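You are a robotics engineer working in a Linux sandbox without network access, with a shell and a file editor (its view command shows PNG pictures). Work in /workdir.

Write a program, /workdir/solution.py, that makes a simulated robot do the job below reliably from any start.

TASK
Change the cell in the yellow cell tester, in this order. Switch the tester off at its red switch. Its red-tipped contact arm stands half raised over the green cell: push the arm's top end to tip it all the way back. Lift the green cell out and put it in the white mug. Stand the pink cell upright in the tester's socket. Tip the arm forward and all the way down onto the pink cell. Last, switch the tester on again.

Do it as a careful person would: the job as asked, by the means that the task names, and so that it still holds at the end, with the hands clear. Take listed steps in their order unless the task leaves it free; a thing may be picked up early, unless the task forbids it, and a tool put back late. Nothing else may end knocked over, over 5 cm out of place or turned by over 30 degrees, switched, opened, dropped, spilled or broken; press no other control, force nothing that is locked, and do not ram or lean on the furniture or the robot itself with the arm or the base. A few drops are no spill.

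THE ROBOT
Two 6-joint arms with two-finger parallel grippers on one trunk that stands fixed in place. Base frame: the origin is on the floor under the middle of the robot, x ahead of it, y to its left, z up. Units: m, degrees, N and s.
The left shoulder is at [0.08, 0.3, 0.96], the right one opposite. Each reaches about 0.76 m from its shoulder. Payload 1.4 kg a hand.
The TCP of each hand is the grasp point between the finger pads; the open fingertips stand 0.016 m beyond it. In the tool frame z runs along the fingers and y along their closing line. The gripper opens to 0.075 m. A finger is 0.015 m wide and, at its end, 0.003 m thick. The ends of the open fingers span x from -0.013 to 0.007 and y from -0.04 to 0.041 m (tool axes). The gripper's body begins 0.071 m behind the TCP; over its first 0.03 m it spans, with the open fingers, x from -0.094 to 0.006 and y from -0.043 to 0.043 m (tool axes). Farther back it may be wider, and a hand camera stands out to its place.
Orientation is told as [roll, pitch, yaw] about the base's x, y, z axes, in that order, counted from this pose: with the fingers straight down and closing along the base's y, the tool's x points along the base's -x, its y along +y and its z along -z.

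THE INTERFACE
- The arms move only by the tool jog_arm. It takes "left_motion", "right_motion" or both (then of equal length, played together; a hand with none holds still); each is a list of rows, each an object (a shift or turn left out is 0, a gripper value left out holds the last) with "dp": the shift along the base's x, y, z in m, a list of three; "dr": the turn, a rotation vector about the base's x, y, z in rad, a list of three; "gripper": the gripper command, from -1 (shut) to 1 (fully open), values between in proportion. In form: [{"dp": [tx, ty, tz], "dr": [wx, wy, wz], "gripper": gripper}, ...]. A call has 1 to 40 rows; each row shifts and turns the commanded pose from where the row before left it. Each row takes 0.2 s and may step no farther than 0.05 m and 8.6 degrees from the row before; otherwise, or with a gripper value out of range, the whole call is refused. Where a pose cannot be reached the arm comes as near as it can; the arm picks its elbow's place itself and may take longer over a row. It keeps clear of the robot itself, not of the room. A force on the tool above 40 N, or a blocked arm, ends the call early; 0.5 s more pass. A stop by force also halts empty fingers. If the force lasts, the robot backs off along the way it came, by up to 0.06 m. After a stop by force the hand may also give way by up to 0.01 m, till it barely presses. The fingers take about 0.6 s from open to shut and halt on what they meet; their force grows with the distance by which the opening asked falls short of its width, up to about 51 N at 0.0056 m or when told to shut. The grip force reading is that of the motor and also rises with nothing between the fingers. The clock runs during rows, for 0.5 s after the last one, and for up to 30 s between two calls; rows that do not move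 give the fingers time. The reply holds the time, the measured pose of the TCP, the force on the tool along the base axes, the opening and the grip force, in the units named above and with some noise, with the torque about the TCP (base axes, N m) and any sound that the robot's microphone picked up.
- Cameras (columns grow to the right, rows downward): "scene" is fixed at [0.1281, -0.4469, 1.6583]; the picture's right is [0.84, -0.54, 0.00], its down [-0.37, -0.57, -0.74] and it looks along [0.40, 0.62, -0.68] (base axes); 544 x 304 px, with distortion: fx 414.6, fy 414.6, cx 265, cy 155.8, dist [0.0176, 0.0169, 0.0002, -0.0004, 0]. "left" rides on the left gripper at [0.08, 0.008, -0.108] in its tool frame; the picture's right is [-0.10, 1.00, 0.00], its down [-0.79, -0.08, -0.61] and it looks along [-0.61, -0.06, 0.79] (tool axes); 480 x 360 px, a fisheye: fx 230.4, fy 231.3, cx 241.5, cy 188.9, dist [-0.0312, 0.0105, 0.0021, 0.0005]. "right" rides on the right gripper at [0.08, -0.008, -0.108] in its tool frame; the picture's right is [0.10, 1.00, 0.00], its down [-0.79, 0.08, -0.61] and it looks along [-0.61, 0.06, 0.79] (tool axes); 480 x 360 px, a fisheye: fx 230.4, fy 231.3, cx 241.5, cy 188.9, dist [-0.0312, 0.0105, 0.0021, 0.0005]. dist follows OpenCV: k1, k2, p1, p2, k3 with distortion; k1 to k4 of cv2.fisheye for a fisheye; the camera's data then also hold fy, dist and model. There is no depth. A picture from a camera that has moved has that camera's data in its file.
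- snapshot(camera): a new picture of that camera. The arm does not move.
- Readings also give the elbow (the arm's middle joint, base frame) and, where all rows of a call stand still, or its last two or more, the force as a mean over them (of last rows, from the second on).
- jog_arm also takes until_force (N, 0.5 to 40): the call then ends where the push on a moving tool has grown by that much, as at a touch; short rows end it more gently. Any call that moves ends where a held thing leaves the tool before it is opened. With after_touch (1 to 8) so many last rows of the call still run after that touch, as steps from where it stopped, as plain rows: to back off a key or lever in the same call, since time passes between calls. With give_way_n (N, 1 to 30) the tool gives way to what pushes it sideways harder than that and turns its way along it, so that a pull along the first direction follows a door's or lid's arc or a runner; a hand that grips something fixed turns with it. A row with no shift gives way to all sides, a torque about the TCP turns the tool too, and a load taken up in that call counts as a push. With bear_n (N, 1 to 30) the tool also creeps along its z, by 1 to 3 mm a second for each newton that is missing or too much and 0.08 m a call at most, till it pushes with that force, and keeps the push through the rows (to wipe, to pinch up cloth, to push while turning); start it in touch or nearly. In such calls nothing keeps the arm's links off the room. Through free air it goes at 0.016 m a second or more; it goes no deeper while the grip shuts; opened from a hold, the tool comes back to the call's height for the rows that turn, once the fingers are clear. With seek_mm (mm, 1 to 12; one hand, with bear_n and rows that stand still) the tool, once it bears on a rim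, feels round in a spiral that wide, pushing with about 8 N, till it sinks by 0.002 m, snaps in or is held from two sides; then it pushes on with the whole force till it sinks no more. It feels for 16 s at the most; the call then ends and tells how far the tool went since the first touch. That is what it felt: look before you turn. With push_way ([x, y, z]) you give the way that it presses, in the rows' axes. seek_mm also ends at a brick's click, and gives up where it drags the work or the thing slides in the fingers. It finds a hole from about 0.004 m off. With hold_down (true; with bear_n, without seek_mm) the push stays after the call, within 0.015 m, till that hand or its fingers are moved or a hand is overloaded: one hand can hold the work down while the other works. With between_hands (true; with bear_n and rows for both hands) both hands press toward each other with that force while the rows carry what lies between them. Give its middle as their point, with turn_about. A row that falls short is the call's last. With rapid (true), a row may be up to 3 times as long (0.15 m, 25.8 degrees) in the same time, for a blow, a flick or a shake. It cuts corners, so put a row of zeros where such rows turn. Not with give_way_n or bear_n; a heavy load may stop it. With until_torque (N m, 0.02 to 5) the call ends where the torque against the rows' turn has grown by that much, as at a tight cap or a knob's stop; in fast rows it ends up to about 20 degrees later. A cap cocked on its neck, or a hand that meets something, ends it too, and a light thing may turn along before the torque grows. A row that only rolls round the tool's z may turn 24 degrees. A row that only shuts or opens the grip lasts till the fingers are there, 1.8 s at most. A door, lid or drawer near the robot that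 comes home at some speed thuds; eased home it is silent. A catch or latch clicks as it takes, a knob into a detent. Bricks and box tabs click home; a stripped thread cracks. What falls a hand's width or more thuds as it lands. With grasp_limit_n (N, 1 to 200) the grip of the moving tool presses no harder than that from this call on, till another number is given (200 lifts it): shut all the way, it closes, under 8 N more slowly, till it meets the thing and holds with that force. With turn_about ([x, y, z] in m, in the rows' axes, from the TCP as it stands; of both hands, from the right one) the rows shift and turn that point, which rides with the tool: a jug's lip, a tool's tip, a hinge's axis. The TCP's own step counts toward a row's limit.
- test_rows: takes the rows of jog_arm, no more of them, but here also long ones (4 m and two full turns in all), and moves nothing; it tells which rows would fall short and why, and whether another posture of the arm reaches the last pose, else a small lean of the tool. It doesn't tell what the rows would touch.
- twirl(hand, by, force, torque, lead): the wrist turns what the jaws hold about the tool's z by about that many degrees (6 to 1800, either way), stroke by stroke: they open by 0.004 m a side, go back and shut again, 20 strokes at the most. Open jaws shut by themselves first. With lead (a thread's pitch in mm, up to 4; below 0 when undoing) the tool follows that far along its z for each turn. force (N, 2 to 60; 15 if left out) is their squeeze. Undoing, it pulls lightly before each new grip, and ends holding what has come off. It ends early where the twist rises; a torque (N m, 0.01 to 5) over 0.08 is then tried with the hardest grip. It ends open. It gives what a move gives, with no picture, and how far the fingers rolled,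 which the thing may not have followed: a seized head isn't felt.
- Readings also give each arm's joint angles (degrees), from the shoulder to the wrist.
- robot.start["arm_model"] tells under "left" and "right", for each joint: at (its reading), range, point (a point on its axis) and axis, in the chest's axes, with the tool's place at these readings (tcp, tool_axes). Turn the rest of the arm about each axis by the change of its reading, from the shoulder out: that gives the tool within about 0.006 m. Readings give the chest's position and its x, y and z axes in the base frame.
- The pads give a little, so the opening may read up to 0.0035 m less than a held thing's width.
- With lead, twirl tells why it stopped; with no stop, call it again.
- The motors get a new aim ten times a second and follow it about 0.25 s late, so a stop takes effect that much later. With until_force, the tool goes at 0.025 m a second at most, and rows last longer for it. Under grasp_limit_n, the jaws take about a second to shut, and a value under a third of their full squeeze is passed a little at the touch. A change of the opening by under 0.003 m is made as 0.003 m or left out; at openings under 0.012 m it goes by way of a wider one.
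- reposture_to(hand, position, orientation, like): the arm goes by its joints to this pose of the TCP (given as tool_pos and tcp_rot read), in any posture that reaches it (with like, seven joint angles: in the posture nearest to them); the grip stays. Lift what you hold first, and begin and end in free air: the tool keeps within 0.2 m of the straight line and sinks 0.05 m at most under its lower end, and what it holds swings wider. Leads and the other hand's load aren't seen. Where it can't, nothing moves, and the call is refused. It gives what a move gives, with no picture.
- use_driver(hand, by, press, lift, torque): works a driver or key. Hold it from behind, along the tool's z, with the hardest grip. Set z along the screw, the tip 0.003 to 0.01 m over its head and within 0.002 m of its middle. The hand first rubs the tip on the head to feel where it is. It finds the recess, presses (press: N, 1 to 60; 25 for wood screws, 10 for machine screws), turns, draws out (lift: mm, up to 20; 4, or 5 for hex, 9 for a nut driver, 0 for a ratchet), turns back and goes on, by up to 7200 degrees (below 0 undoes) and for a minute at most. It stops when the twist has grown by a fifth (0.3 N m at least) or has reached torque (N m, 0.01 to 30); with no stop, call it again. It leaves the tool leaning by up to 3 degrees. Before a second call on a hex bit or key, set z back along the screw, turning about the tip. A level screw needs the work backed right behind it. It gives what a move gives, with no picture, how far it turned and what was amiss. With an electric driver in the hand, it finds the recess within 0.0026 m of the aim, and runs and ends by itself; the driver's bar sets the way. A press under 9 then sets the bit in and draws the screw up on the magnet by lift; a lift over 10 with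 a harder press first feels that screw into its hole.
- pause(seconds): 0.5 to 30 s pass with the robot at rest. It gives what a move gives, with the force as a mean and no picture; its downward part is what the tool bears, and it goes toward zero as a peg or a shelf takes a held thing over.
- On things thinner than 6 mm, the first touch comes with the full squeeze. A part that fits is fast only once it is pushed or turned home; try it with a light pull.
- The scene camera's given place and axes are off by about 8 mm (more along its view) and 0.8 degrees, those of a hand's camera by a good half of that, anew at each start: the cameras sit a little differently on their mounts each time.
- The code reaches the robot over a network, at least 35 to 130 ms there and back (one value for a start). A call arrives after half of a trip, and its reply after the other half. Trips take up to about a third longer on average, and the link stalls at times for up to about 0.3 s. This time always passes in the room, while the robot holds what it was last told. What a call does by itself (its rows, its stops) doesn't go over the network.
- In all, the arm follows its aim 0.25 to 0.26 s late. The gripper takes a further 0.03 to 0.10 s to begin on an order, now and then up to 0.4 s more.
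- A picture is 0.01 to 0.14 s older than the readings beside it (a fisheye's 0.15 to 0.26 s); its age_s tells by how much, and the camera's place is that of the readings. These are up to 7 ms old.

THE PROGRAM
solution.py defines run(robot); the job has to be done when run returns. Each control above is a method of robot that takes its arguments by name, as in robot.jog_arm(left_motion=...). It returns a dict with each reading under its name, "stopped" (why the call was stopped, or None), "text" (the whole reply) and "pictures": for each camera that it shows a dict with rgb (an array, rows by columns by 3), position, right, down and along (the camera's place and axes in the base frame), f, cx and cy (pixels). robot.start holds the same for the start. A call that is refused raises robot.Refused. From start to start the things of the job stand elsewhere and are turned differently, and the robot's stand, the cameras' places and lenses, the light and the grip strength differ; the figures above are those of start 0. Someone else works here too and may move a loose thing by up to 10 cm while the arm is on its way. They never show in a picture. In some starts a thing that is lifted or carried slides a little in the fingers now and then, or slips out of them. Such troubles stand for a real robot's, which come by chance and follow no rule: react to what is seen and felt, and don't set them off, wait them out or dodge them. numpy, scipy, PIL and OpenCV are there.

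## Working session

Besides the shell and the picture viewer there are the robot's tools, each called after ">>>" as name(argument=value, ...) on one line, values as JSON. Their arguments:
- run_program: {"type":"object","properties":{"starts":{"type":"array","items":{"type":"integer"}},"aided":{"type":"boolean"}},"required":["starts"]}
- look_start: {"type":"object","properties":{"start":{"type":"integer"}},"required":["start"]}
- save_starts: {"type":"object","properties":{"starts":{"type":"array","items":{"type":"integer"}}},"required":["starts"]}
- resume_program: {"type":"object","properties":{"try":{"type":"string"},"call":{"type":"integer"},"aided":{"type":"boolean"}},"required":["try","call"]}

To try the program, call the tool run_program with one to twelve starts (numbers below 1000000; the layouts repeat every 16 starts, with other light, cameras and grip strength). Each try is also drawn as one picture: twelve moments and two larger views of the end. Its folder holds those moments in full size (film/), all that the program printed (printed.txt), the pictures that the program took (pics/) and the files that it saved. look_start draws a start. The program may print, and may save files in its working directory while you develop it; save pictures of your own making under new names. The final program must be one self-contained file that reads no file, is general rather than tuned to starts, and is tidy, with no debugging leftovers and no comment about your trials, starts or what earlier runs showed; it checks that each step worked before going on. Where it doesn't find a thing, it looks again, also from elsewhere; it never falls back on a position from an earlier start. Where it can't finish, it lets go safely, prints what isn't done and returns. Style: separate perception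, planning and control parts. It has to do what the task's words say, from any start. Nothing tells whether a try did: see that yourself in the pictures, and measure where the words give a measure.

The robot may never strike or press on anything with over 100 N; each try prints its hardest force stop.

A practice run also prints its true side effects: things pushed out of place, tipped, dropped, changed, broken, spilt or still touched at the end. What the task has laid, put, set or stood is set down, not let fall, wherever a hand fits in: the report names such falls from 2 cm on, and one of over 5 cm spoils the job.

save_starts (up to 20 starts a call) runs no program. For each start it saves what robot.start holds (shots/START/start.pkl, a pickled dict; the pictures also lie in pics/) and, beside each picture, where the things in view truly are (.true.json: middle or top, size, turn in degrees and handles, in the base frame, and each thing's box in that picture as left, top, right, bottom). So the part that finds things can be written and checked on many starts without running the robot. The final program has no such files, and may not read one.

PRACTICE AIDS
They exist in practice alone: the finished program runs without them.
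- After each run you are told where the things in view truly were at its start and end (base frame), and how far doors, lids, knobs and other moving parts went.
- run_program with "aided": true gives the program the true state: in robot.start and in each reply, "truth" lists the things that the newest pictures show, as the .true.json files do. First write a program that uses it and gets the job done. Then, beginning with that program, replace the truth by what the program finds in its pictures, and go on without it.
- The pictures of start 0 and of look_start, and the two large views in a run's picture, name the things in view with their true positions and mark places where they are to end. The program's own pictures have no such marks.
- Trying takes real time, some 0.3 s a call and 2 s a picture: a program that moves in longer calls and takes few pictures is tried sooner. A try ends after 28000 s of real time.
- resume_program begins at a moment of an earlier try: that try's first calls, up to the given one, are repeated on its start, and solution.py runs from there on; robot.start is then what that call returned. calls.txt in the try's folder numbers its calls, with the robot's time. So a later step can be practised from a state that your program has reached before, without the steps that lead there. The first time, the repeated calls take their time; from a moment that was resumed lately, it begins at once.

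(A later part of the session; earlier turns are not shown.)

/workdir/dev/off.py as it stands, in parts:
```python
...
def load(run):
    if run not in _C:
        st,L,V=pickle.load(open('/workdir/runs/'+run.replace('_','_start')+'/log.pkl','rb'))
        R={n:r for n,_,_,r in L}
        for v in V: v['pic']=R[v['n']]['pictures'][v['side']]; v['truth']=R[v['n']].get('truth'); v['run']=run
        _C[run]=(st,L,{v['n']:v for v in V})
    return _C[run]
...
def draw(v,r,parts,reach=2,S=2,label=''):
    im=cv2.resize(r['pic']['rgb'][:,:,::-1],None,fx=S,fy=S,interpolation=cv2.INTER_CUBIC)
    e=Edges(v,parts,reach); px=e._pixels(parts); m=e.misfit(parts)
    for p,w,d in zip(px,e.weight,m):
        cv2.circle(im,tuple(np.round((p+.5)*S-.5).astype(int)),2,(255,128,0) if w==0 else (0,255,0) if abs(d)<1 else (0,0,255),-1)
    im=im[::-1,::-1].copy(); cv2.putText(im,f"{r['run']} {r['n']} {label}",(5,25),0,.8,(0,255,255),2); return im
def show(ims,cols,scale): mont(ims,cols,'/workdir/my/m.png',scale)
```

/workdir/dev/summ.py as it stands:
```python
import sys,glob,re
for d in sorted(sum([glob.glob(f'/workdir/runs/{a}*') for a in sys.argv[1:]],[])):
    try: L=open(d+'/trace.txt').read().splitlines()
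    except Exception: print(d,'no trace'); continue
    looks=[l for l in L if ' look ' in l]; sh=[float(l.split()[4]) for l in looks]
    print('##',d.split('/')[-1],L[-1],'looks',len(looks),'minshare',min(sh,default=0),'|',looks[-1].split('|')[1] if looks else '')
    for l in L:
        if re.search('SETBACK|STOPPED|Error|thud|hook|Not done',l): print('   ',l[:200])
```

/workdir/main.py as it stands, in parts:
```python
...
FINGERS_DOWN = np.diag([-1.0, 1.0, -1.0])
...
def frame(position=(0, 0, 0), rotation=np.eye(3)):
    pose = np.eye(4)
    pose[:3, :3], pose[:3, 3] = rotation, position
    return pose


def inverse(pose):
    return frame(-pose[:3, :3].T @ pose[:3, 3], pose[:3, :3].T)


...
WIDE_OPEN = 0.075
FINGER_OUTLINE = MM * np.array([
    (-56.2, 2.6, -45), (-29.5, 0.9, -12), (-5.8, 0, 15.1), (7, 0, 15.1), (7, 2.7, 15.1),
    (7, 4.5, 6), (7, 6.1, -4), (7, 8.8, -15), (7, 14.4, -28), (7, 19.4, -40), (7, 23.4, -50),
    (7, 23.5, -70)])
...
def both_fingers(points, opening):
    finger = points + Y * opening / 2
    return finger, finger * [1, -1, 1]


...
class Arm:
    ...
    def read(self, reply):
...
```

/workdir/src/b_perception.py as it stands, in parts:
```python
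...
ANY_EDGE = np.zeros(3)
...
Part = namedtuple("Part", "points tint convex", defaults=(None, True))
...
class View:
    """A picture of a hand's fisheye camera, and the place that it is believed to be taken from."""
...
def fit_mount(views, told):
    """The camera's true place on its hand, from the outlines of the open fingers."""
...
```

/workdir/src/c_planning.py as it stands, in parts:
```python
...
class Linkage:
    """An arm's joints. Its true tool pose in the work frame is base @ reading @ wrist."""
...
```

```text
truly, at the start (base frame, m): cell tester power switch middle [0.556, 0.011, 0.914], turned to 44.0 degrees (shut 0.0, open 44.0); cell tester contact arm middle [0.644, -0.03, 1.004], turned to 44.9 degrees (shut 0.0, open 100.0); lithium cell middle [0.63, -0.03, 0.943], turned 0.0 degrees; blank mug middle [0.615, -0.178, 0.907], turned 0.0 degrees; lithium cell middle [0.545, 0.233, 0.893], turned 170.0 degrees; cell tester socket top [0.63, -0.03, 0.91], turned -90.0 degrees; memory stick middle [0.556, -0.249, 0.864], turned -80.0 degrees; memory stick middle [0.537, -0.185, 0.864], turned -74.0 degrees; lithium cell middle [0.55, 0.16, 0.893], turned 0.0 degrees; brass nozzle middle [0.54, -0.5, 0.869], turned 0.0 degrees; unprogrammed circuit board middle [0.56, 0.48, 0.866], turned -83.0 degrees; cell charger power switch middle [0.687, 0.244, 0.905], turned to -0.0 degrees (shut 0.0, open 44.0); programming jig start button middle [0.679, 0.41, 0.9], slid to -0.0 (shut 0.0, open 0.004); pasted circuit board middle [0.56, 0.58, 0.866], turned -90.0 degrees; ball bearing middle [0.54, -0.6, 0.865], turned 0.0 degrees; cell tester middle [0.607, -0.03, 0.918], turned -90.0 degrees
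truly, at the end (base frame, m): cell tester power switch middle [0.555, 0.011, 0.914], turned to 44.0 degrees (shut 0.0, open 44.0); cell tester contact arm middle [0.635, -0.03, 0.982], turned to 0.3 degrees (shut 0.0, open 100.0); lithium cell middle [0.625, -0.156, 0.897], turned 4.0 degrees; blank mug middle [0.615, -0.178, 0.907], turned 0.0 degrees; lithium cell middle [0.631, -0.031, 0.943], turned 148.0 degrees; cell tester socket top [0.63, -0.03, 0.91], turned -90.0 degrees; lithium cell middle [0.55, 0.16, 0.893], turned 0.0 degrees; memory stick middle [0.556, -0.249, 0.864], turned -80.0 degrees; memory stick middle [0.537, -0.185, 0.864], turned -74.0 degrees; file dock start button middle [0.674, -0.284, 0.9], slid to -0.0 (shut 0.0, open 0.004); cell charger power switch middle [0.687, 0.244, 0.905], turned to -0.0 degrees (shut 0.0, open 44.0); unprogrammed circuit board middle [0.56, 0.48, 0.866], turned -83.0 degrees; programming jig start button middle [0.679, 0.41, 0.9], slid to -0.0 (shut 0.0, open 0.004); cell tester middle [0.607, -0.03, 0.918], turned -90.0 degrees; brass nozzle middle [0.54, -0.5, 0.869], turned 0.0 degrees; cell charger middle [0.757, 0.2, 0.918], turned -90.0 degrees
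truly, parts that move: cell tester power switch turns from 0 (shut) to 44 (open) degrees: 44 at the start, -0 to 44 on the way, 44 at the end; cell tester contact arm turns from 0 (shut) to 100 (open) degrees: 44.9 at the start, 0.1 to 100 on the way, 0.3 at the end; cell charger power switch turns from 0 (shut) to 44 (open) degrees: -0 at the start, -0 to -0 on the way, -0 at the end; programming jig start button slides from 0 (shut) to 4 (open) mm: -0 at the start, -0 to -0 on the way, -0 at the end; cell charger left contact arm turns from 0 (shut) to 100 (open) degrees: 100 at the start, 100 to 100 on the way, 100 at the end; file dock start button slides from 0 (shut) to 4 (open) mm: -0 at the start, -0 to -0 on the way, -0 at the end; electronics bench second drawer slides from 0 (shut) to 340 (open) mm: 0 at the start, 0 to 0 on the way, 0 at the end; cell charger right contact arm turns from 0 (shut) to 100 (open) degrees: 100 at the start, 100 to 100 on the way, 100 at the end

start 8007: the program ran to its end; ended at 244 s after 120 calls; force stops 0; side effects: none; picture: runs/010_start8007/film.png
truly, at the start (base frame, m): cell tester power switch middle [0.556, 0.061, 0.914], turned to 44.0 degrees (shut 0.0, open 44.0); cell tester contact arm middle [0.644, 0.02, 1.004], turned to 44.9 degrees (shut 0.0, open 100.0); lithium cell middle [0.63, 0.02, 0.943], turned 0.0 degrees; blank mug middle [0.615, -0.128, 0.907], turned 0.0 degrees; lithium cell middle [0.578, 0.143, 0.893], turned 174.0 degrees; cell tester socket top [0.63, 0.02, 0.91], turned -90.0 degrees; lithium cell middle [0.55, 0.21, 0.893], turned 0.0 degrees; memory stick middle [0.556, -0.199, 0.864], turned -80.0 degrees; memory stick middle [0.537, -0.135, 0.864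], turned -74.0 degrees; unprogrammed circuit board middle [0.56, 0.53, 0.866], turned -83.0 degrees; file dock start button middle [0.674, -0.234, 0.9], slid to -0.0 (shut 0.0, open 0.004); cell charger power switch middle [0.687, 0.294, 0.905], turned to -0.0 degrees (shut 0.0, open 44.0); ball bearing middle [0.54, -0.55, 0.865], turned 0.0 degrees; programming jig start button middle [0.679, 0.46, 0.9], slid to -0.0 (shut 0.0, open 0.004); cell tester middle [0.607, 0.02, 0.918], turned -90.0 degrees; electronics bench second drawer middle [0.642, 0.07, 0.746], slid to 0.0 (shut 0.0, open 0.34)
truly, at the end (base frame, m): cell tester power switch middle [0.556, 0.061, 0.914], turned to 44.0 degrees (shut 0.0, open 44.0); cell tester contact arm middle [0.635, 0.02, 0.982], turned to 0.3 degrees (shut 0.0, open 100.0); lithium cell middle [0.624, -0.106, 0.896], turned 6.0 degrees; blank mug middle [0.615, -0.128, 0.907], turned 0.0 degrees; lithium cell middle [0.632, 0.02, 0.943], turned 165.0 degrees; cell tester socket top [0.63, 0.02, 0.91], turned -90.0 degrees; lithium cell middle [0.55, 0.21, 0.893], turned 0.0 degrees; memory stick middle [0.556, -0.199, 0.864], turned -80.0 degrees; memory stick middle [0.537, -0.135, 0.864], turned -74.0 degrees; file dock start button middle [0.674, -0.234, 0.9], slid to -0.0 (shut 0.0, open 0.004); cell charger power switch middle [0.687, 0.294, 0.905], turned to -0.0 degrees (shut 0.0, open 44.0); brass nozzle middle [0.54, -0.45, 0.869], turned 0.0 degrees; cell tester middle [0.607, 0.02, 0.918], turned -90.0 degrees; unprogrammed circuit board middle [0.56, 0.53, 0.866], turned -83.0 degrees; cell charger middle [0.757, 0.25, 0.918], turned -90.0 degrees; ball bearing middle [0.54, -0.55, 0.865], turned 0.0 degrees
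truly, parts that move: cell tester power switch turns from 0 (shut) to 44 (open) degrees: 44 at the start, 0 to 44 on the way, 44 at the end; cell tester contact arm turns from 0 (shut) to 100 (open) degrees: 44.9 at the start, 0.1 to 100 on the way, 0.3 at the end; file dock start button slides from 0 (shut) to 4 (open) mm: -0 at the start, -0 to -0 on the way, -0 at the end; cell charger power switch turns from 0 (shut) to 44 (open) degrees: -0 at the start, -0 to -0 on the way, -0 at the end; programming jig start button slides from 0 (shut) to 4 (open) mm: -0 at the start, -0 to -0 on the way, -0 at the end; electronics bench second drawer slides from 0 (shut) to 340 (open) mm: 0 at the start, 0 to 0 on the way, 0 at the end; cell charger right contact arm turns from 0 (shut) to 100 (open) degrees: 100 at the start, 100 to 100 on the way, 100 at the end; cell charger left contact arm turns from 0 (shut) to 100 (open) degrees: 100 at the start, 100 to 100 on the way, 100 at the end

start 9008: the program ran to its end; ended at 257 s after 119 calls; force stops 0; side effects: none; picture: runs/010_start9008/film.png
truly, at the start (base frame, m): cell tester power switch middle [0.556, 0.011, 0.914], turned to 44.0 degrees (shut 0.0, open 44.0); cell tester contact arm middle [0.644, -0.03, 1.004], turned to 44.9 degrees (shut 0.0, open 100.0); lithium cell middle [0.63, -0.03, 0.943], turned 0.0 degrees; blank mug middle [0.615, -0.178, 0.907], turned 0.0 degrees; lithium cell middle [0.504, 0.202, 0.893], turned -34.0 degrees; cell tester socket top [0.63, -0.03, 0.91], turned -90.0 degrees; memory stick middle [0.556, -0.249, 0.864], turned -80.0 degrees; memory stick middle [0.537, -0.185, 0.864], turned -74.0 degrees; lithium cell middle [0.55, 0.16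, 0.893], turned 0.0 degrees; brass nozzle middle [0.54, -0.5, 0.869], turned 0.0 degrees; unprogrammed circuit board middle [0.56, 0.48, 0.866], turned -83.0 degrees; file dock start button middle [0.674, -0.284, 0.9], slid to -0.0 (shut 0.0, open 0.004); cell charger power switch middle [0.687, 0.244, 0.905], turned to -0.0 degrees (shut 0.0, open 44.0); programming jig start button middle [0.679, 0.41, 0.9], slid to -0.0 (shut 0.0, open 0.004); pasted circuit board middle [0.56, 0.58, 0.866], turned -90.0 degrees; ball bearing middle [0.54, -0.6, 0.865], turned 0.0 degrees
truly, at the end (base frame, m): cell tester power switch middle [0.557, 0.011, 0.914], turned to 44.0 degrees (shut 0.0, open 44.0); cell tester contact arm middle [0.635, -0.03, 0.982], turned to 0.3 degrees (shut 0.0, open 100.0); blank mug middle [0.615, -0.178, 0.907], turned -1.0 degrees; lithium cell middle [0.631, -0.03, 0.943], turned -52.0 degrees; cell tester socket top [0.631, -0.03, 0.91], turned -90.0 degrees; lithium cell middle [0.55, 0.16, 0.893], turned 0.0 degrees; memory stick middle [0.556, -0.249, 0.864], turned -80.0 degrees; memory stick middle [0.537, -0.185, 0.864], turned -74.0 degrees; file dock start button middle [0.674, -0.284, 0.9], slid to -0.0 (shut 0.0, open 0.004); cell charger power switch middle [0.687, 0.244, 0.905], turned to -0.0 degrees (shut 0.0, open 44.0); unprogrammed circuit board middle [0.56, 0.48, 0.866], turned -83.0 degrees; programming jig start button middle [0.679, 0.41, 0.9], slid to -0.0 (shut 0.0, open 0.004); cell tester middle [0.608, -0.03, 0.918], turned -90.0 degrees; brass nozzle middle [0.54, -0.5, 0.869], turned 0.0 degrees; cell charger middle [0.757, 0.2, 0.918], turned -90.0 degrees; cell charger left contact arm middle [0.828, 0.245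, 1.014], turned to 100.0 degrees (shut 0.0, open 100.0)
truly, parts that move: cell tester power switch turns from 0 (shut) to 44 (open) degrees: 44 at the start, -0 to 44 on the way, 44 at the end; cell tester contact arm turns from 0 (shut) to 100 (open) degrees: 44.9 at the start, 0.1 to 100 on the way, 0.3 at the end; file dock start button slides from 0 (shut) to 4 (open) mm: -0 at the start, -0 to -0 on the way, -0 at the end; cell charger power switch turns from 0 (shut) to 44 (open) degrees: -0 at the start, -0 to -0 on the way, -0 at the end; programming jig start button slides from 0 (shut) to 4 (open) mm: -0 at the start, -0 to -0 on the way, -0 at the end; electronics bench second drawer slides from 0 (shut) to 340 (open) mm: 0 at the start, 0 to 0 on the way, 0 at the end; cell charger right contact arm turns from 0 (shut) to 100 (open) degrees: 100 at the start, 100 to 100 on the way, 100 at the end; cell charger left contact arm turns from 0 (shut) to 100 (open) degrees: 100 at the start, 100 to 100 on the way, 100 at the end

start 10009: the program ran to its end; ended at 241 s after 110 calls; force stops 0; side effects: none; picture: runs/010_start10009/film.png
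truly, at the start (base frame, m): cell tester power switch middle [0.556, 0.061, 0.914], turned to 44.0 degrees (shut 0.0, open 44.0); cell tester contact arm middle [0.644, 0.02, 1.004], turned to 44.9 degrees (shut 0.0, open 100.0); lithium cell middle [0.63, 0.02, 0.943], turned 0.0 degrees; blank mug middle [0.615, -0.128, 0.907], turned 0.0 degrees; lithium cell middle [0.493, 0.153, 0.893], turned 8.0 degrees; cell tester socket top [0.63, 0.02, 0.91], turned -90.0 degrees; lithium cell middle [0.55, 0.21, 0.893], turned 0.0 degrees; memory stick middle [0.556, -0.199, 0.864], turned -80.0 degrees; memory stick middle [0.537, -0.135, 0.864], turned -74.0 degrees; unprogrammed circuit board middle [0.56, 0.53, 0.866], turned -83.0 degrees; ball bearing middle [0.54, -0.55, 0.865], turned 0.0 degrees; cell charger power switch middle [0.687, 0.294, 0.905], turned to -0.0 degrees (shut 0.0, open 44.0); programming jig start button middle [0.679, 0.46, 0.9], slid to -0.0 (shut 0.0, open 0.004); cell tester middle [0.607, 0.02, 0.918], turned -90.0 degrees; electronics bench second drawer middle [0.642, 0.07, 0.746], slid to 0.0 (shut 0.0, open 0.34); pasted circuit board middle [0.56, 0.63, 0.866], turned -90.0 degrees
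truly, at the end (base frame, m): cell tester power switch middle [0.557, 0.061, 0.914], turned to 44.0 degrees (shut 0.0, open 44.0); cell tester contact arm middle [0.635, 0.02, 0.982], turned to 0.3 degrees (shut 0.0, open 100.0); blank mug middle [0.614, -0.128, 0.907], turned 0.0 degrees; lithium cell middle [0.63, 0.02, 0.943], turned 0.0 degrees; cell tester socket top [0.63, 0.02, 0.91], turned -90.0 degrees; lithium cell middle [0.55, 0.21, 0.893], turned 0.0 degrees; memory stick middle [0.556, -0.199, 0.864], turned -80.0 degrees; memory stick middle [0.537, -0.135, 0.864], turned -74.0 degrees; file dock start button middle [0.674, -0.234, 0.9], slid to -0.0 (shut 0.0, open 0.004); brass nozzle middle [0.54, -0.45, 0.869], turned 0.0 degrees; cell charger power switch middle [0.687, 0.294, 0.905], turned to -0.0 degrees (shut 0.0, open 44.0); cell tester middle [0.607, 0.02, 0.918], turned -90.0 degrees; programming jig start button middle [0.679, 0.46, 0.9], slid to -0.0 (shut 0.0, open 0.004); unprogrammed circuit board middle [0.56, 0.53, 0.866], turned -83.0 degrees; ball bearing middle [0.54, -0.55, 0.865], turned 0.0 degrees; cell charger middle [0.757, 0.25, 0.918], turned -90.0 degrees
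truly, parts that move: cell tester power switch turns from 0 (shut) to 44 (open) degrees: 44 at the start, 0 to 44 on the way, 44 at the end; cell tester contact arm turns from 0 (shut) to 100 (open) degrees: 44.9 at the start, 0.1 to 100 on the way, 0.3 at the end; cell charger power switch turns from 0 (shut) to 44 (open) degrees: -0 at the start, -0 to -0 on the way, -0 at the end; programming jig start button slides from 0 (shut) to 4 (open) mm: -0 at the start, -0 to -0 on the way, -0 at the end; electronics bench second drawer slides from 0 (shut) to 340 (open) mm: 0 at the start, 0 to 0 on the way, 0 at the end; electronics bench third drawer slides from 0 (shut) to 340 (open) mm: 0 at the start, 0 to 0 on the way, 0 at the end; coil winder bobbin turns from 0 (shut) to 360 (open) degrees: -0 at the start, -0 to -0 on the way, -0 at the end; file dock start button slides from 0 (shut) to 4 (open) mm: -0 at the start, -0 to -0 on the way, -0 at the end

start 11010: the program ran to its end; ended at 256 s after 125 calls; force stops 0; side effects: none; picture: runs/010_start11010/film.png
truly, at the start (base frame, m): cell tester power switch middle [0.556, 0.011, 0.914], turned to 44.0 degrees (shut 0.0, open 44.0); cell tester contact arm middle [0.644, -0.03, 1.004], turned to 44.9 degrees (shut 0.0, open 100.0); lithium cell middle [0.63, -0.03, 0.943], turned 0.0 degrees; blank mug middle [0.615, -0.178, 0.907], turned 0.0 degrees; lithium cell middle [0.507, 0.056, 0.893], turned -45.0 degrees; cell tester socket top [0.63, -0.03, 0.91], turned -90.0 degrees; memory stick middle [0.556, -0.249, 0.864], turned -80.0 degrees; memory stick middle [0.537, -0.185, 0.864], turned -74.0 degrees; lithium cell middle [0.55, 0.16, 0.893], turned 0.0 degrees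; unprogrammed circuit board middle [0.56, 0.48, 0.866], turned -83.0 degrees; brass nozzle middle [0.54, -0.5, 0.869], turned 0.0 degrees; file dock start button middle [0.674, -0.284, 0.9], slid to -0.0 (shut 0.0, open 0.004); cell charger power switch middle [0.687, 0.244, 0.905], turned to -0.0 degrees (shut 0.0, open 44.0); programming jig start button middle [0.679, 0.41, 0.9], slid to -0.0 (shut 0.0, open 0.004); pasted circuit board middle [0.56, 0.58, 0.866], turned -90.0 degrees; ball bearing middle [0.54, -0.6, 0.865], turned 0.0 degrees
truly, at the end (base frame, m): cell tester power switch middle [0.557, 0.012, 0.914], turned to 44.0 degrees (shut 0.0, open 44.0); cell tester contact arm middle [0.636, -0.03, 0.982], turned to 0.3 degrees (shut 0.0, open 100.0); lithium cell middle [0.625, -0.155, 0.897], turned 3.0 degrees; blank mug middle [0.615, -0.178, 0.907], turned 0.0 degrees; lithium cell middle [0.633, -0.029, 0.943], turned -60.0 degrees; cell tester socket top [0.631, -0.03, 0.91], turned -91.0 degrees; lithium cell middle [0.55, 0.16, 0.893], turned 0.0 degrees; memory stick middle [0.537, -0.185, 0.864], turned -74.0 degrees; memory stick middle [0.556, -0.249, 0.864], turned -80.0 degrees; cell charger power switch middle [0.687, 0.244, 0.905], turned to -0.0 degrees (shut 0.0, open 44.0); file dock start button middle [0.674, -0.284, 0.9], slid to -0.0 (shut 0.0, open 0.004); unprogrammed circuit board middle [0.56, 0.48, 0.866], turned -83.0 degrees; cell tester middle [0.608, -0.03, 0.918], turned -91.0 degrees; brass nozzle middle [0.54, -0.5, 0.869], turned 0.0 degrees; cell charger middle [0.757, 0.2, 0.918], turned -90.0 degrees; cell charger left contact arm middle [0.828, 0.245, 1.014], turned to 100.0 degrees (shut 0.0, open 100.0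)
truly, parts that move: cell tester power switch turns from 0 (shut) to 44 (open) degrees: 44 at the start, 0 to 44 on the way, 44 at the end; cell tester contact arm turns from 0 (shut) to 100 (open) degrees: 44.9 at the start, 0.1 to 100 on the way, 0.3 at the end; file dock start button slides from 0 (shut) to 4 (open) mm: -0 at the start, -0 to -0 on the way, -0 at the end; cell charger power switch turns from 0 (shut) to 44 (open) degrees: -0 at the start, -0 to -0 on the way, -0 at the end; programming jig start button slides from 0 (shut) to 4 (open) mm: -0 at the start, -0 to -0 on the way, -0 at the end; electronics bench second drawer slides from 0 (shut) to 340 (open) mm: 0 at the start, 0 to 0 on the way, 0 at the end; cell charger right contact arm turns from 0 (shut) to 100 (open) degrees: 100 at the start, 100 to 100 on the way, 100 at the end; cell charger left contact arm turns from 0 (shut) to 100 (open) degrees: 100 at the start, 100 to 100 on the way, 100 at the end

start 12011: the program ran to its end; ended at 286 s after 126 calls; force stops 0; side effects: none; picture: runs/010_start12011/film.png
truly, at the start (base frame, m): cell tester power switch middle [0.556, 0.011, 0.914], turned to 44.0 degrees (shut 0.0, open 44.0); cell tester contact arm middle [0.644, -0.03, 1.004], turned to 44.9 degrees (shut 0.0, open 100.0); lithium cell middle [0.63, -0.03, 0.943], turned 0.0 degrees; blank mug middle [0.615, -0.178, 0.907], turned 0.0 degrees; lithium cell middle [0.55, 0.223, 0.893], turned -79.0 degrees; cell tester socket top [0.63, -0.03, 0.91], turned -90.0 degrees; memory stick middle [0.556, -0.249, 0.864], turned -80.0 degrees; memory stick middle [0.537, -0.185, 0.864], turned -74.0 degrees; lithium cell middle [0.55,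 0.16, 0.893], turned 0.0 degrees; unprogrammed circuit board middle [0.56, 0.48, 0.866], turned -83.0 degrees; brass nozzle middle [0.54, -0.5, 0.869], turned 0.0 degrees; cell charger power switch middle [0.687, 0.244, 0.905], turned to -0.0 degrees (shut 0.0, open 44.0); programming jig start button middle [0.679, 0.41, 0.9], slid to -0.0 (shut 0.0, open 0.004); pasted circuit board middle [0.56, 0.58, 0.866], turned -90.0 degrees; ball bearing middle [0.54, -0.6, 0.865], turned 0.0 degrees; cell tester middle [0.607, -0.03, 0.918], turned -90.0 degrees
truly, at the end (base frame, m): cell tester power switch middle [0.553, 0.01, 0.914], turned to 44.0 degrees (shut 0.0, open 44.0); cell tester contact arm middle [0.634, -0.029, 0.982], turned to 0.3 degrees (shut 0.0, open 100.0); lithium cell middle [0.627, -0.158, 0.897], turned -2.0 degrees; blank mug middle [0.615, -0.178, 0.907], turned 0.0 degrees; lithium cell middle [0.631, -0.03, 0.943], turned -99.0 degrees; cell tester socket top [0.629, -0.029, 0.91], turned -89.0 degrees; lithium cell middle [0.55, 0.16, 0.893], turned 0.0 degrees; memory stick middle [0.556, -0.249, 0.864], turned -80.0 degrees; memory stick middle [0.537, -0.185, 0.864], turned -74.0 degrees; cell charger power switch middle [0.687, 0.244, 0.905], turned to -0.0 degrees (shut 0.0, open 44.0); file dock start button middle [0.674, -0.284, 0.9], slid to -0.0 (shut 0.0, open 0.004); unprogrammed circuit board middle [0.56, 0.48, 0.866], turned -83.0 degrees; programming jig start button middle [0.679, 0.41, 0.9], slid to -0.0 (shut 0.0, open 0.004); cell tester middle [0.606, -0.03, 0.918], turned -89.0 degrees; brass nozzle middle [0.54, -0.5, 0.869], turned 0.0 degrees; cell charger middle [0.757, 0.2, 0.918], turned -90.0 degrees
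truly, parts that move: cell tester power switch turns from 0 (shut) to 44 (open) degrees: 44 at the start, -0 to 44 on the way, 44 at the end; cell tester contact arm turns from 0 (shut) to 100 (open) degrees: 44.9 at the start, 0.1 to 100 on the way, 0.3 at the end; cell charger power switch turns from 0 (shut) to 44 (open) degrees: -0 at the start, -0 to -0 on the way, -0 at the end; programming jig start button slides from 0 (shut) to 4 (open) mm: -0 at the start, -0 to -0 on the way, -0 at the end; cell charger left contact arm turns from 0 (shut) to 100 (open) degrees: 100 at the start, 100 to 100 on the way, 100 at the end; file dock start button slides from 0 (shut) to 4 (open) mm: -0 at the start, -0 to -0 on the way, -0 at the end; electronics bench second drawer slides from 0 (shut) to 340 (open) mm: 0 at the start, 0 to 0 on the way, 0 at the end; cell charger right contact arm turns from 0 (shut) to 100 (open) degrees: 100 at the start, 100 to 100 on the way, 100 at the end
```

```bash
cd /workdir && python3 dev/summ.py 010 | sed 's/switch=/s/; s/arm=/a/; s/end.*cpu//' | cut -c1-130; python3 dev/trouble.py 010 | grep " " ; grep -h inmug runs/010*/trace.txt | cut -d' ' -f3- | tr '\n' ';'; cat runs/010_start3002/trace.txt runs/010_start4003/trace.txt | cut -c1-80; cat > dev/t19.py <<'EOF'
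exec(open('/workdir/dev/off.py').read())
ims=[]
for run in sys.argv[1:]:
    st,L,V=load(run); side='right'
    pics=[st['pictures'][side]]+[r['pictures'][side] for n,name,k,r in L if name=='snapshot' and k['camera']==side]
    K=Linkage(st,side); T=frame(st[side+'_tool_pos'],Rotation.from_euler('xyz',st[side+'_tcp_rot'],degrees=True).as_matrix()@FINGERS_DOWN)
    views=[View(p) for p in pics[:2]]; told=inverse(T)@views[0].pose
    m,ok=fit_mount(views,told)
    for v,p in zip(views,pics):
        v.pose=m; ims.append(draw(v,dict(pic=p,run=run,n=0),[Part(f,ANY_EDGE,False) for f in both_fingers(FINGER_OUTLINE,WIDE_OPEN)])[:520,160:800])
show(ims,2,.8)
EOF
python3 dev/t19.py 010_3002 010_4003
```

```text
## 010_start1000 [115]  looks 40 minshare 0.0 |  s44.0 a0.3 c607,-161,897 m614,-178,907 c632,-29,943 c550,160,893
## 010_start10009 [110]  looks 37 minshare 0.73 |  s44.0 a0.3 c613,-108,873/90 m614,-128,907 c630,20,943 c550,210,893
## 010_start11010 [125]  looks 41 minshare 0.69 |  s44.0 a0.3 c625,-155,897/32 m615,-178,907 c633,-29,943 c550,160,893
## 010_start12011 [126]  looks 43 minshare 0.0 |  s44.0 a0.3 c627,-158,897/29 m615,-178,907 c631,-30,943 c550,160,893
## 010_start2001 [126]  looks 41 minshare 0.69 |  s44.0 a0.3 c623,-157,895/38 m615,-178,907 c632,-29,943 c550,160,893
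## 010_start3002 [11]  looks 0 minshare 0 | 
    [11] SETBACK the right camera does not see its fingers
## 010_start4003 [11]  looks 0 minshare 0 | 
    [11] SETBACK the right camera does not see its fingers
## 010_start5004 [113]  looks 38 minshare 0.0 |  s44.0 a0.3 c614,-160,873/90 m615,-178,907 c631,-30,943 c550,160,893
## 010_start6005 [133]  looks 43 minshare 0.72 |  s44.0 a0.3 c622,-158,895/40 m615,-178,907 c632,-31,943 c550,160,893
## 010_start7006 [124]  looks 41 minshare 0.0 |  s44.0 a0.3 c625,-156,897/32 m615,-178,907 c631,-31,943 c550,160,893
## 010_start8007 [120]  looks 42 minshare 0.77 |  s44.0 a0.3 c624,-106,896/33 m615,-128,907 c632,20,943 c550,210,893
## 010_start9008 [119]  looks 41 minshare 0.0 |  s44.0 a0.3 c622,-156,895/38 m615,-178,907 c631,-30,943 c550,160,893
010_start12011 89:tester [-4.  0.  0.] 3
010_start2001 97:tester [-3.  0.  1.] 0 100:tester [ 3.  0. -1.] 0
010_start6005 71:slide left [-5.6  8.5  4.3]
010_start7006 91:tester [-3.  0.  1.] 0 92:tester [ 2.  0. -1.] 1
010_start8007 90:tester [-2.  0.  0.] 0 93:tester [2. 0. 0.] 0
True 8637 0.008;True 8217 0.078;True 9519 0.035;True 8834 0.075;True 8875 0.085;True 8823 0.074;True 8675 0.065;True 8746 0.071;True 9114 0.095;True 9278 0.088;[2] mount True [ 5.1 -2.   5.7]
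[4] mount False [5.1 4.  1.7]
[6] mount False [5.3 3.8 1.6]
[8] mount False [1.5 5.4 4.9]
[10] mount False [1.4 5.7 4.3]
[11] SETBACK the right camera does not see its fingers
[11] end 14:15:34 43 s real 2 cpu
[2] mount True [ 2.6 -2.6  0.3]
[4] mount False [-5.1 -3.9 -2.1]
[6] mount False [-5.2 -3.9 -2. ]
[8] mount False [ 1.2 -2.8 -4.3]
[10] mount False [-5.2 -3.8 -2.1]
[11] SETBACK the right camera does not see its fingers
[11] end 14:16:57 50 s real 2 cpu
```

View /workdir/my/m.png

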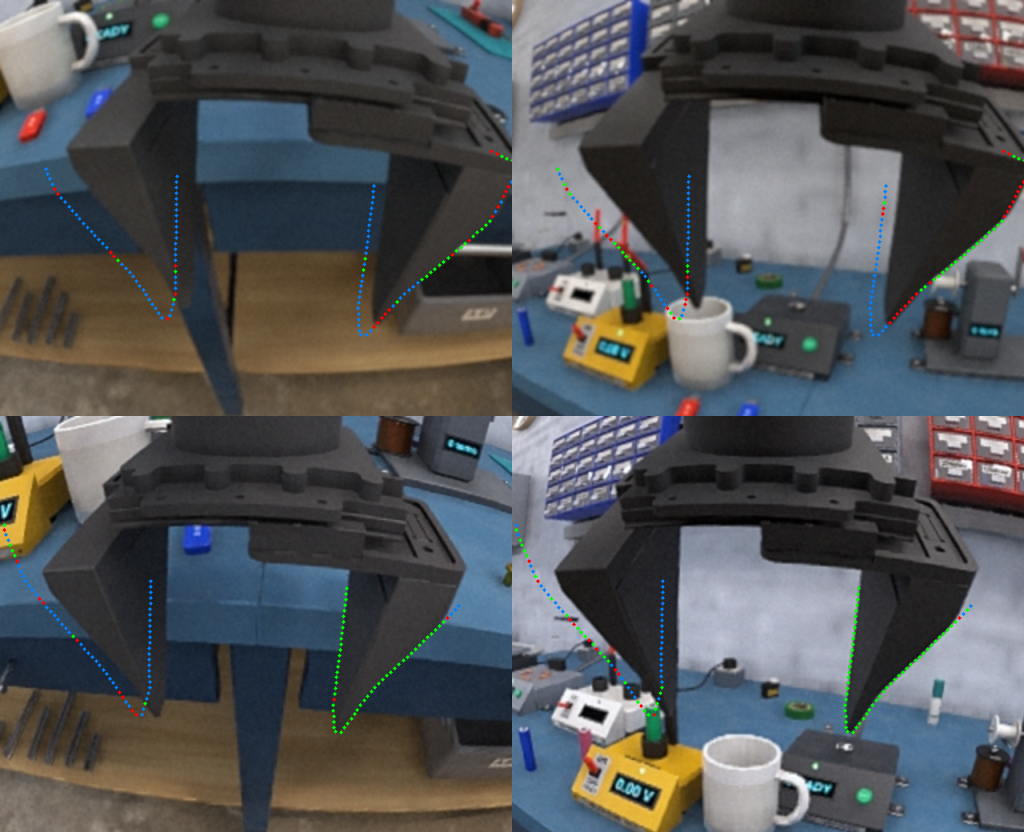

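```bash
cd /workdir && wc -l src/*.py && cat src/a_model.py
```

```text
  182 src/a_model.py
  407 src/b_perception.py
  215 src/c_planning.py
  138 src/d_control.py
  207 src/e_rig.py
  301 src/f_task.py
 1450 total
"""Change the cell in the yellow cell tester.

The hand cameras find the tester, the cells and the mug by fitting their outlines. Every picture
of the tester also tells where the hand truly is, which corrects the arm's own readings. All
planning is done in the work frame: its origin lies on the bench under the tester's socket, x
points to the tester's back, z up. Lengths are in metres.
"""
import copy
import itertools
from collections import namedtuple
from dataclasses import dataclass, field

import cv2
import numpy as np
from scipy.spatial import ConvexHull
from scipy.spatial.transform import Rotation

# ------------------------------------------------------------------------------------ geometry

MM = 0.001
X, Y, Z = np.eye(3)
FINGERS_DOWN = np.diag([-1.0, 1.0, -1.0])


def unit(v):
    return v / (np.linalg.norm(v, axis=-1, keepdims=True) + 1e-12)


def turn(vector):
    """The rotation matrix of a rotation vector."""
    return cv2.Rodrigues(np.asarray(vector, float))[0]


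def turn_vector(matrix):
    return Rotation.from_matrix(matrix).as_rotvec()


def turn_onto(a, b):
    """The shortest rotation that takes direction a to direction b."""
    axis = np.cross(a, b)
    return turn(unit(axis) * np.arctan2(np.linalg.norm(axis), a @ b))


def squared_up(matrix):
    u, _, vt = np.linalg.svd(matrix)
    return u @ vt


def frame(position=(0, 0, 0), rotation=np.eye(3)):
    pose = np.eye(4)
    pose[:3, :3], pose[:3, 3] = rotation, position
    return pose


def inverse(pose):
    return frame(-pose[:3, :3].T @ pose[:3, 3], pose[:3, :3].T)


def carry(pose, points):
    return np.asarray(points) @ pose[:3, :3].T + pose[:3, 3]


def shifted(pose, shift):
    return frame(pose[:3, 3] + shift, pose[:3, :3])


def withdrawn(tool, length):
    """The tool pose, drawn back along its fingers."""
    return shifted(tool, -length * tool[:3, 2])


def nudged(pose, twist):
    """The pose, shifted and turned a little in its own axes."""
    return pose @ frame(twist[:3], turn(twist[3:]))


def pose_gap(goal, pose):
    return np.r_[goal[:3, 3] - pose[:3, 3], turn_vector(goal[:3, :3] @ pose[:3, :3].T)]


def aim(heading, pitch, roll=0):
    """Tool axes with the fingers raised by pitch from straight down, toward a heading (degrees)."""
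    return (turn(Z * np.radians(heading)) @ turn(-Y * np.radians(pitch)) @ FINGERS_DOWN
            @ turn(Z * np.radians(roll)))


def headed(rotation, heading):
    """Tool axes, swung about the vertical to a heading."""
    return turn(Z * (np.radians(heading) - np.arctan2(rotation[1, 2], rotation[0, 2]))) @ rotation


def box(xs, ys, zs):
    return np.array(list(itertools.product(xs, ys, zs)), float)


def drum(radius, heights, sides=24):
    angles = np.linspace(0, 2 * np.pi, sides, endpoint=False)
    return np.array([(radius * np.cos(a), radius * np.sin(a), z) for z in heights for a in angles])


# ------------------------------------------------------------------------- shapes of the things

PANEL = frame(MM * np.array([-91.25, 0, 16.7]), turn(-Y * np.pi / 4))
WEDGE = MM * np.array([(x, y, z) for y in (-69.9, 69.9)
                       for x, z in ((-91.25, 3.5), (-91.25, 16.7), (-45.05, 62.9), (-45.05, 3.5))])
CASE = MM * np.vstack([box((-44, 44.3 - bevel - a), (bevel + b - 69.4, 69.4 - bevel - b), [z])
                       for bevel, z in ((0, 11.9), (0, 47.1), (4, 51.1))
                       for a, b in ((5.65, 0), (0, 5.65))])
LABEL = carry(PANEL, MM * box((7.9, 57.6), (27.1, 54.8), [0.4]))
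DISPLAY = carry(PANEL, MM * box((19.8, 45.85), (-56.95, 11.05), (0, 0.65)))
SWITCH_NUT = carry(PANEL, MM * box((25, 39), (34, 48), (0, 6)))
SOCKET_FLOOR, SOCKET_TOP = 0.050, 0.074
COLLAR = drum(16.85 * MM, (51.1 * MM, SOCKET_TOP))
POST = MM * box((31.75, 40.25), (-7.6, 7.6), (51.1, 116))

CELL_RADIUS, CELL_LENGTH = 0.0092, 0.065
CELL = drum(CELL_RADIUS, (0, CELL_LENGTH))
CELL_WRAP = drum(CELL_RADIUS, (0.0012, 0.0645))
MUG_RADIUS, MUG_WALL, MUG_FLOOR, MUG_HEIGHT = 0.040, 0.005, 0.005, 0.096
MUG = drum(MUG_RADIUS, (0.005, MUG_HEIGHT), 36)
SOLIDS = {"mug": MUG, "green": CELL, "pink": CELL, "blue": CELL}  # cells are named by their colour
SEATED = frame(SOCKET_FLOOR * Z)


class Hinged(namedtuple("Hinged", "pivot shape")):
    """A part that turns about y. At angle 0 it points at the robot, at 90 degrees upward."""

    def pose(self, angle):
        return frame(self.pivot, turn(Y * np.radians(angle)))

    def at(self, angle):
        return carry(self.pose(angle), self.shape)

    def point(self, angle, radius):
        return carry(self.pose(angle), -radius * X)

    def rise(self, angle):
        """The way its end moves as the angle grows."""
        return self.pose(angle)[:3, 2]


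LEVER = Hinged(MM * np.array([-68, 41, 39]), MM * box((-27.5, -8.3), (-5.6, 5.6), (-3, 3)))
LEVER_OFF, LEVER_ON = 23.0, 67.0
CONTACT = Hinged(MM * np.array([36, 0, 122]), MM * box((-66.2, 3.4), (-8.3, 8.3), (-1.5, 2.9)))
CONTACT_DOWN, CONTACT_BACK = 0.0, 100.0
HINGES = {"lever": (LEVER, LEVER_OFF, LEVER_ON), "contact": (CONTACT, CONTACT_DOWN, CONTACT_BACK)}

# The hand in the tool frame. A finger's y counts from its gripping face.
WIDE_OPEN = 0.075
FINGER_OUTLINE = MM * np.array([
    (-56.2, 2.6, -45), (-29.5, 0.9, -12), (-5.8, 0, 15.1), (7, 0, 15.1), (7, 2.7, 15.1),
    (7, 4.5, 6), (7, 6.1, -4), (7, 8.8, -15), (7, 14.4, -28), (7, 19.4, -40), (7, 23.4, -50),
    (7, 23.5, -70)])
FINGER_SECTIONS = MM * np.array([  # z, far x, thickness
    (-68, -80, 23.5), (-50, -61, 23.4), (-28, -43, 14.4), (-12, -29.5, 8.2), (16, -6, 2.8)])
FINGER_NEAR = 0.007
FINGERTIP = np.array([0.0005, 0, 0.015])
PALM = MM * box((-94, 10), (-45, 45), (-101, -66))
MOTOR_AXIS, MOTOR_RADIUS, MOTOR_SPAN = -0.043 * X, 0.033, (-0.27, -0.1)
CAMERA_RADIUS = 0.022


def both_fingers(points, opening):
    finger = points + Y * opening / 2
    return finger, finger * [1, -1, 1]


def called(name):
    return name if name == "mug" else f"{name} cell"


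@dataclass
class Bench:
    """The angles of the tester's moving parts, and the poses of the feet of the loose things."""
    lever: float = LEVER_ON
    contact: float = (CONTACT_DOWN + CONTACT_BACK) / 2
    things: dict = field(default_factory=dict)


class Setback(Exception):
    """Something did not go as planned; the step may be tried again."""
```

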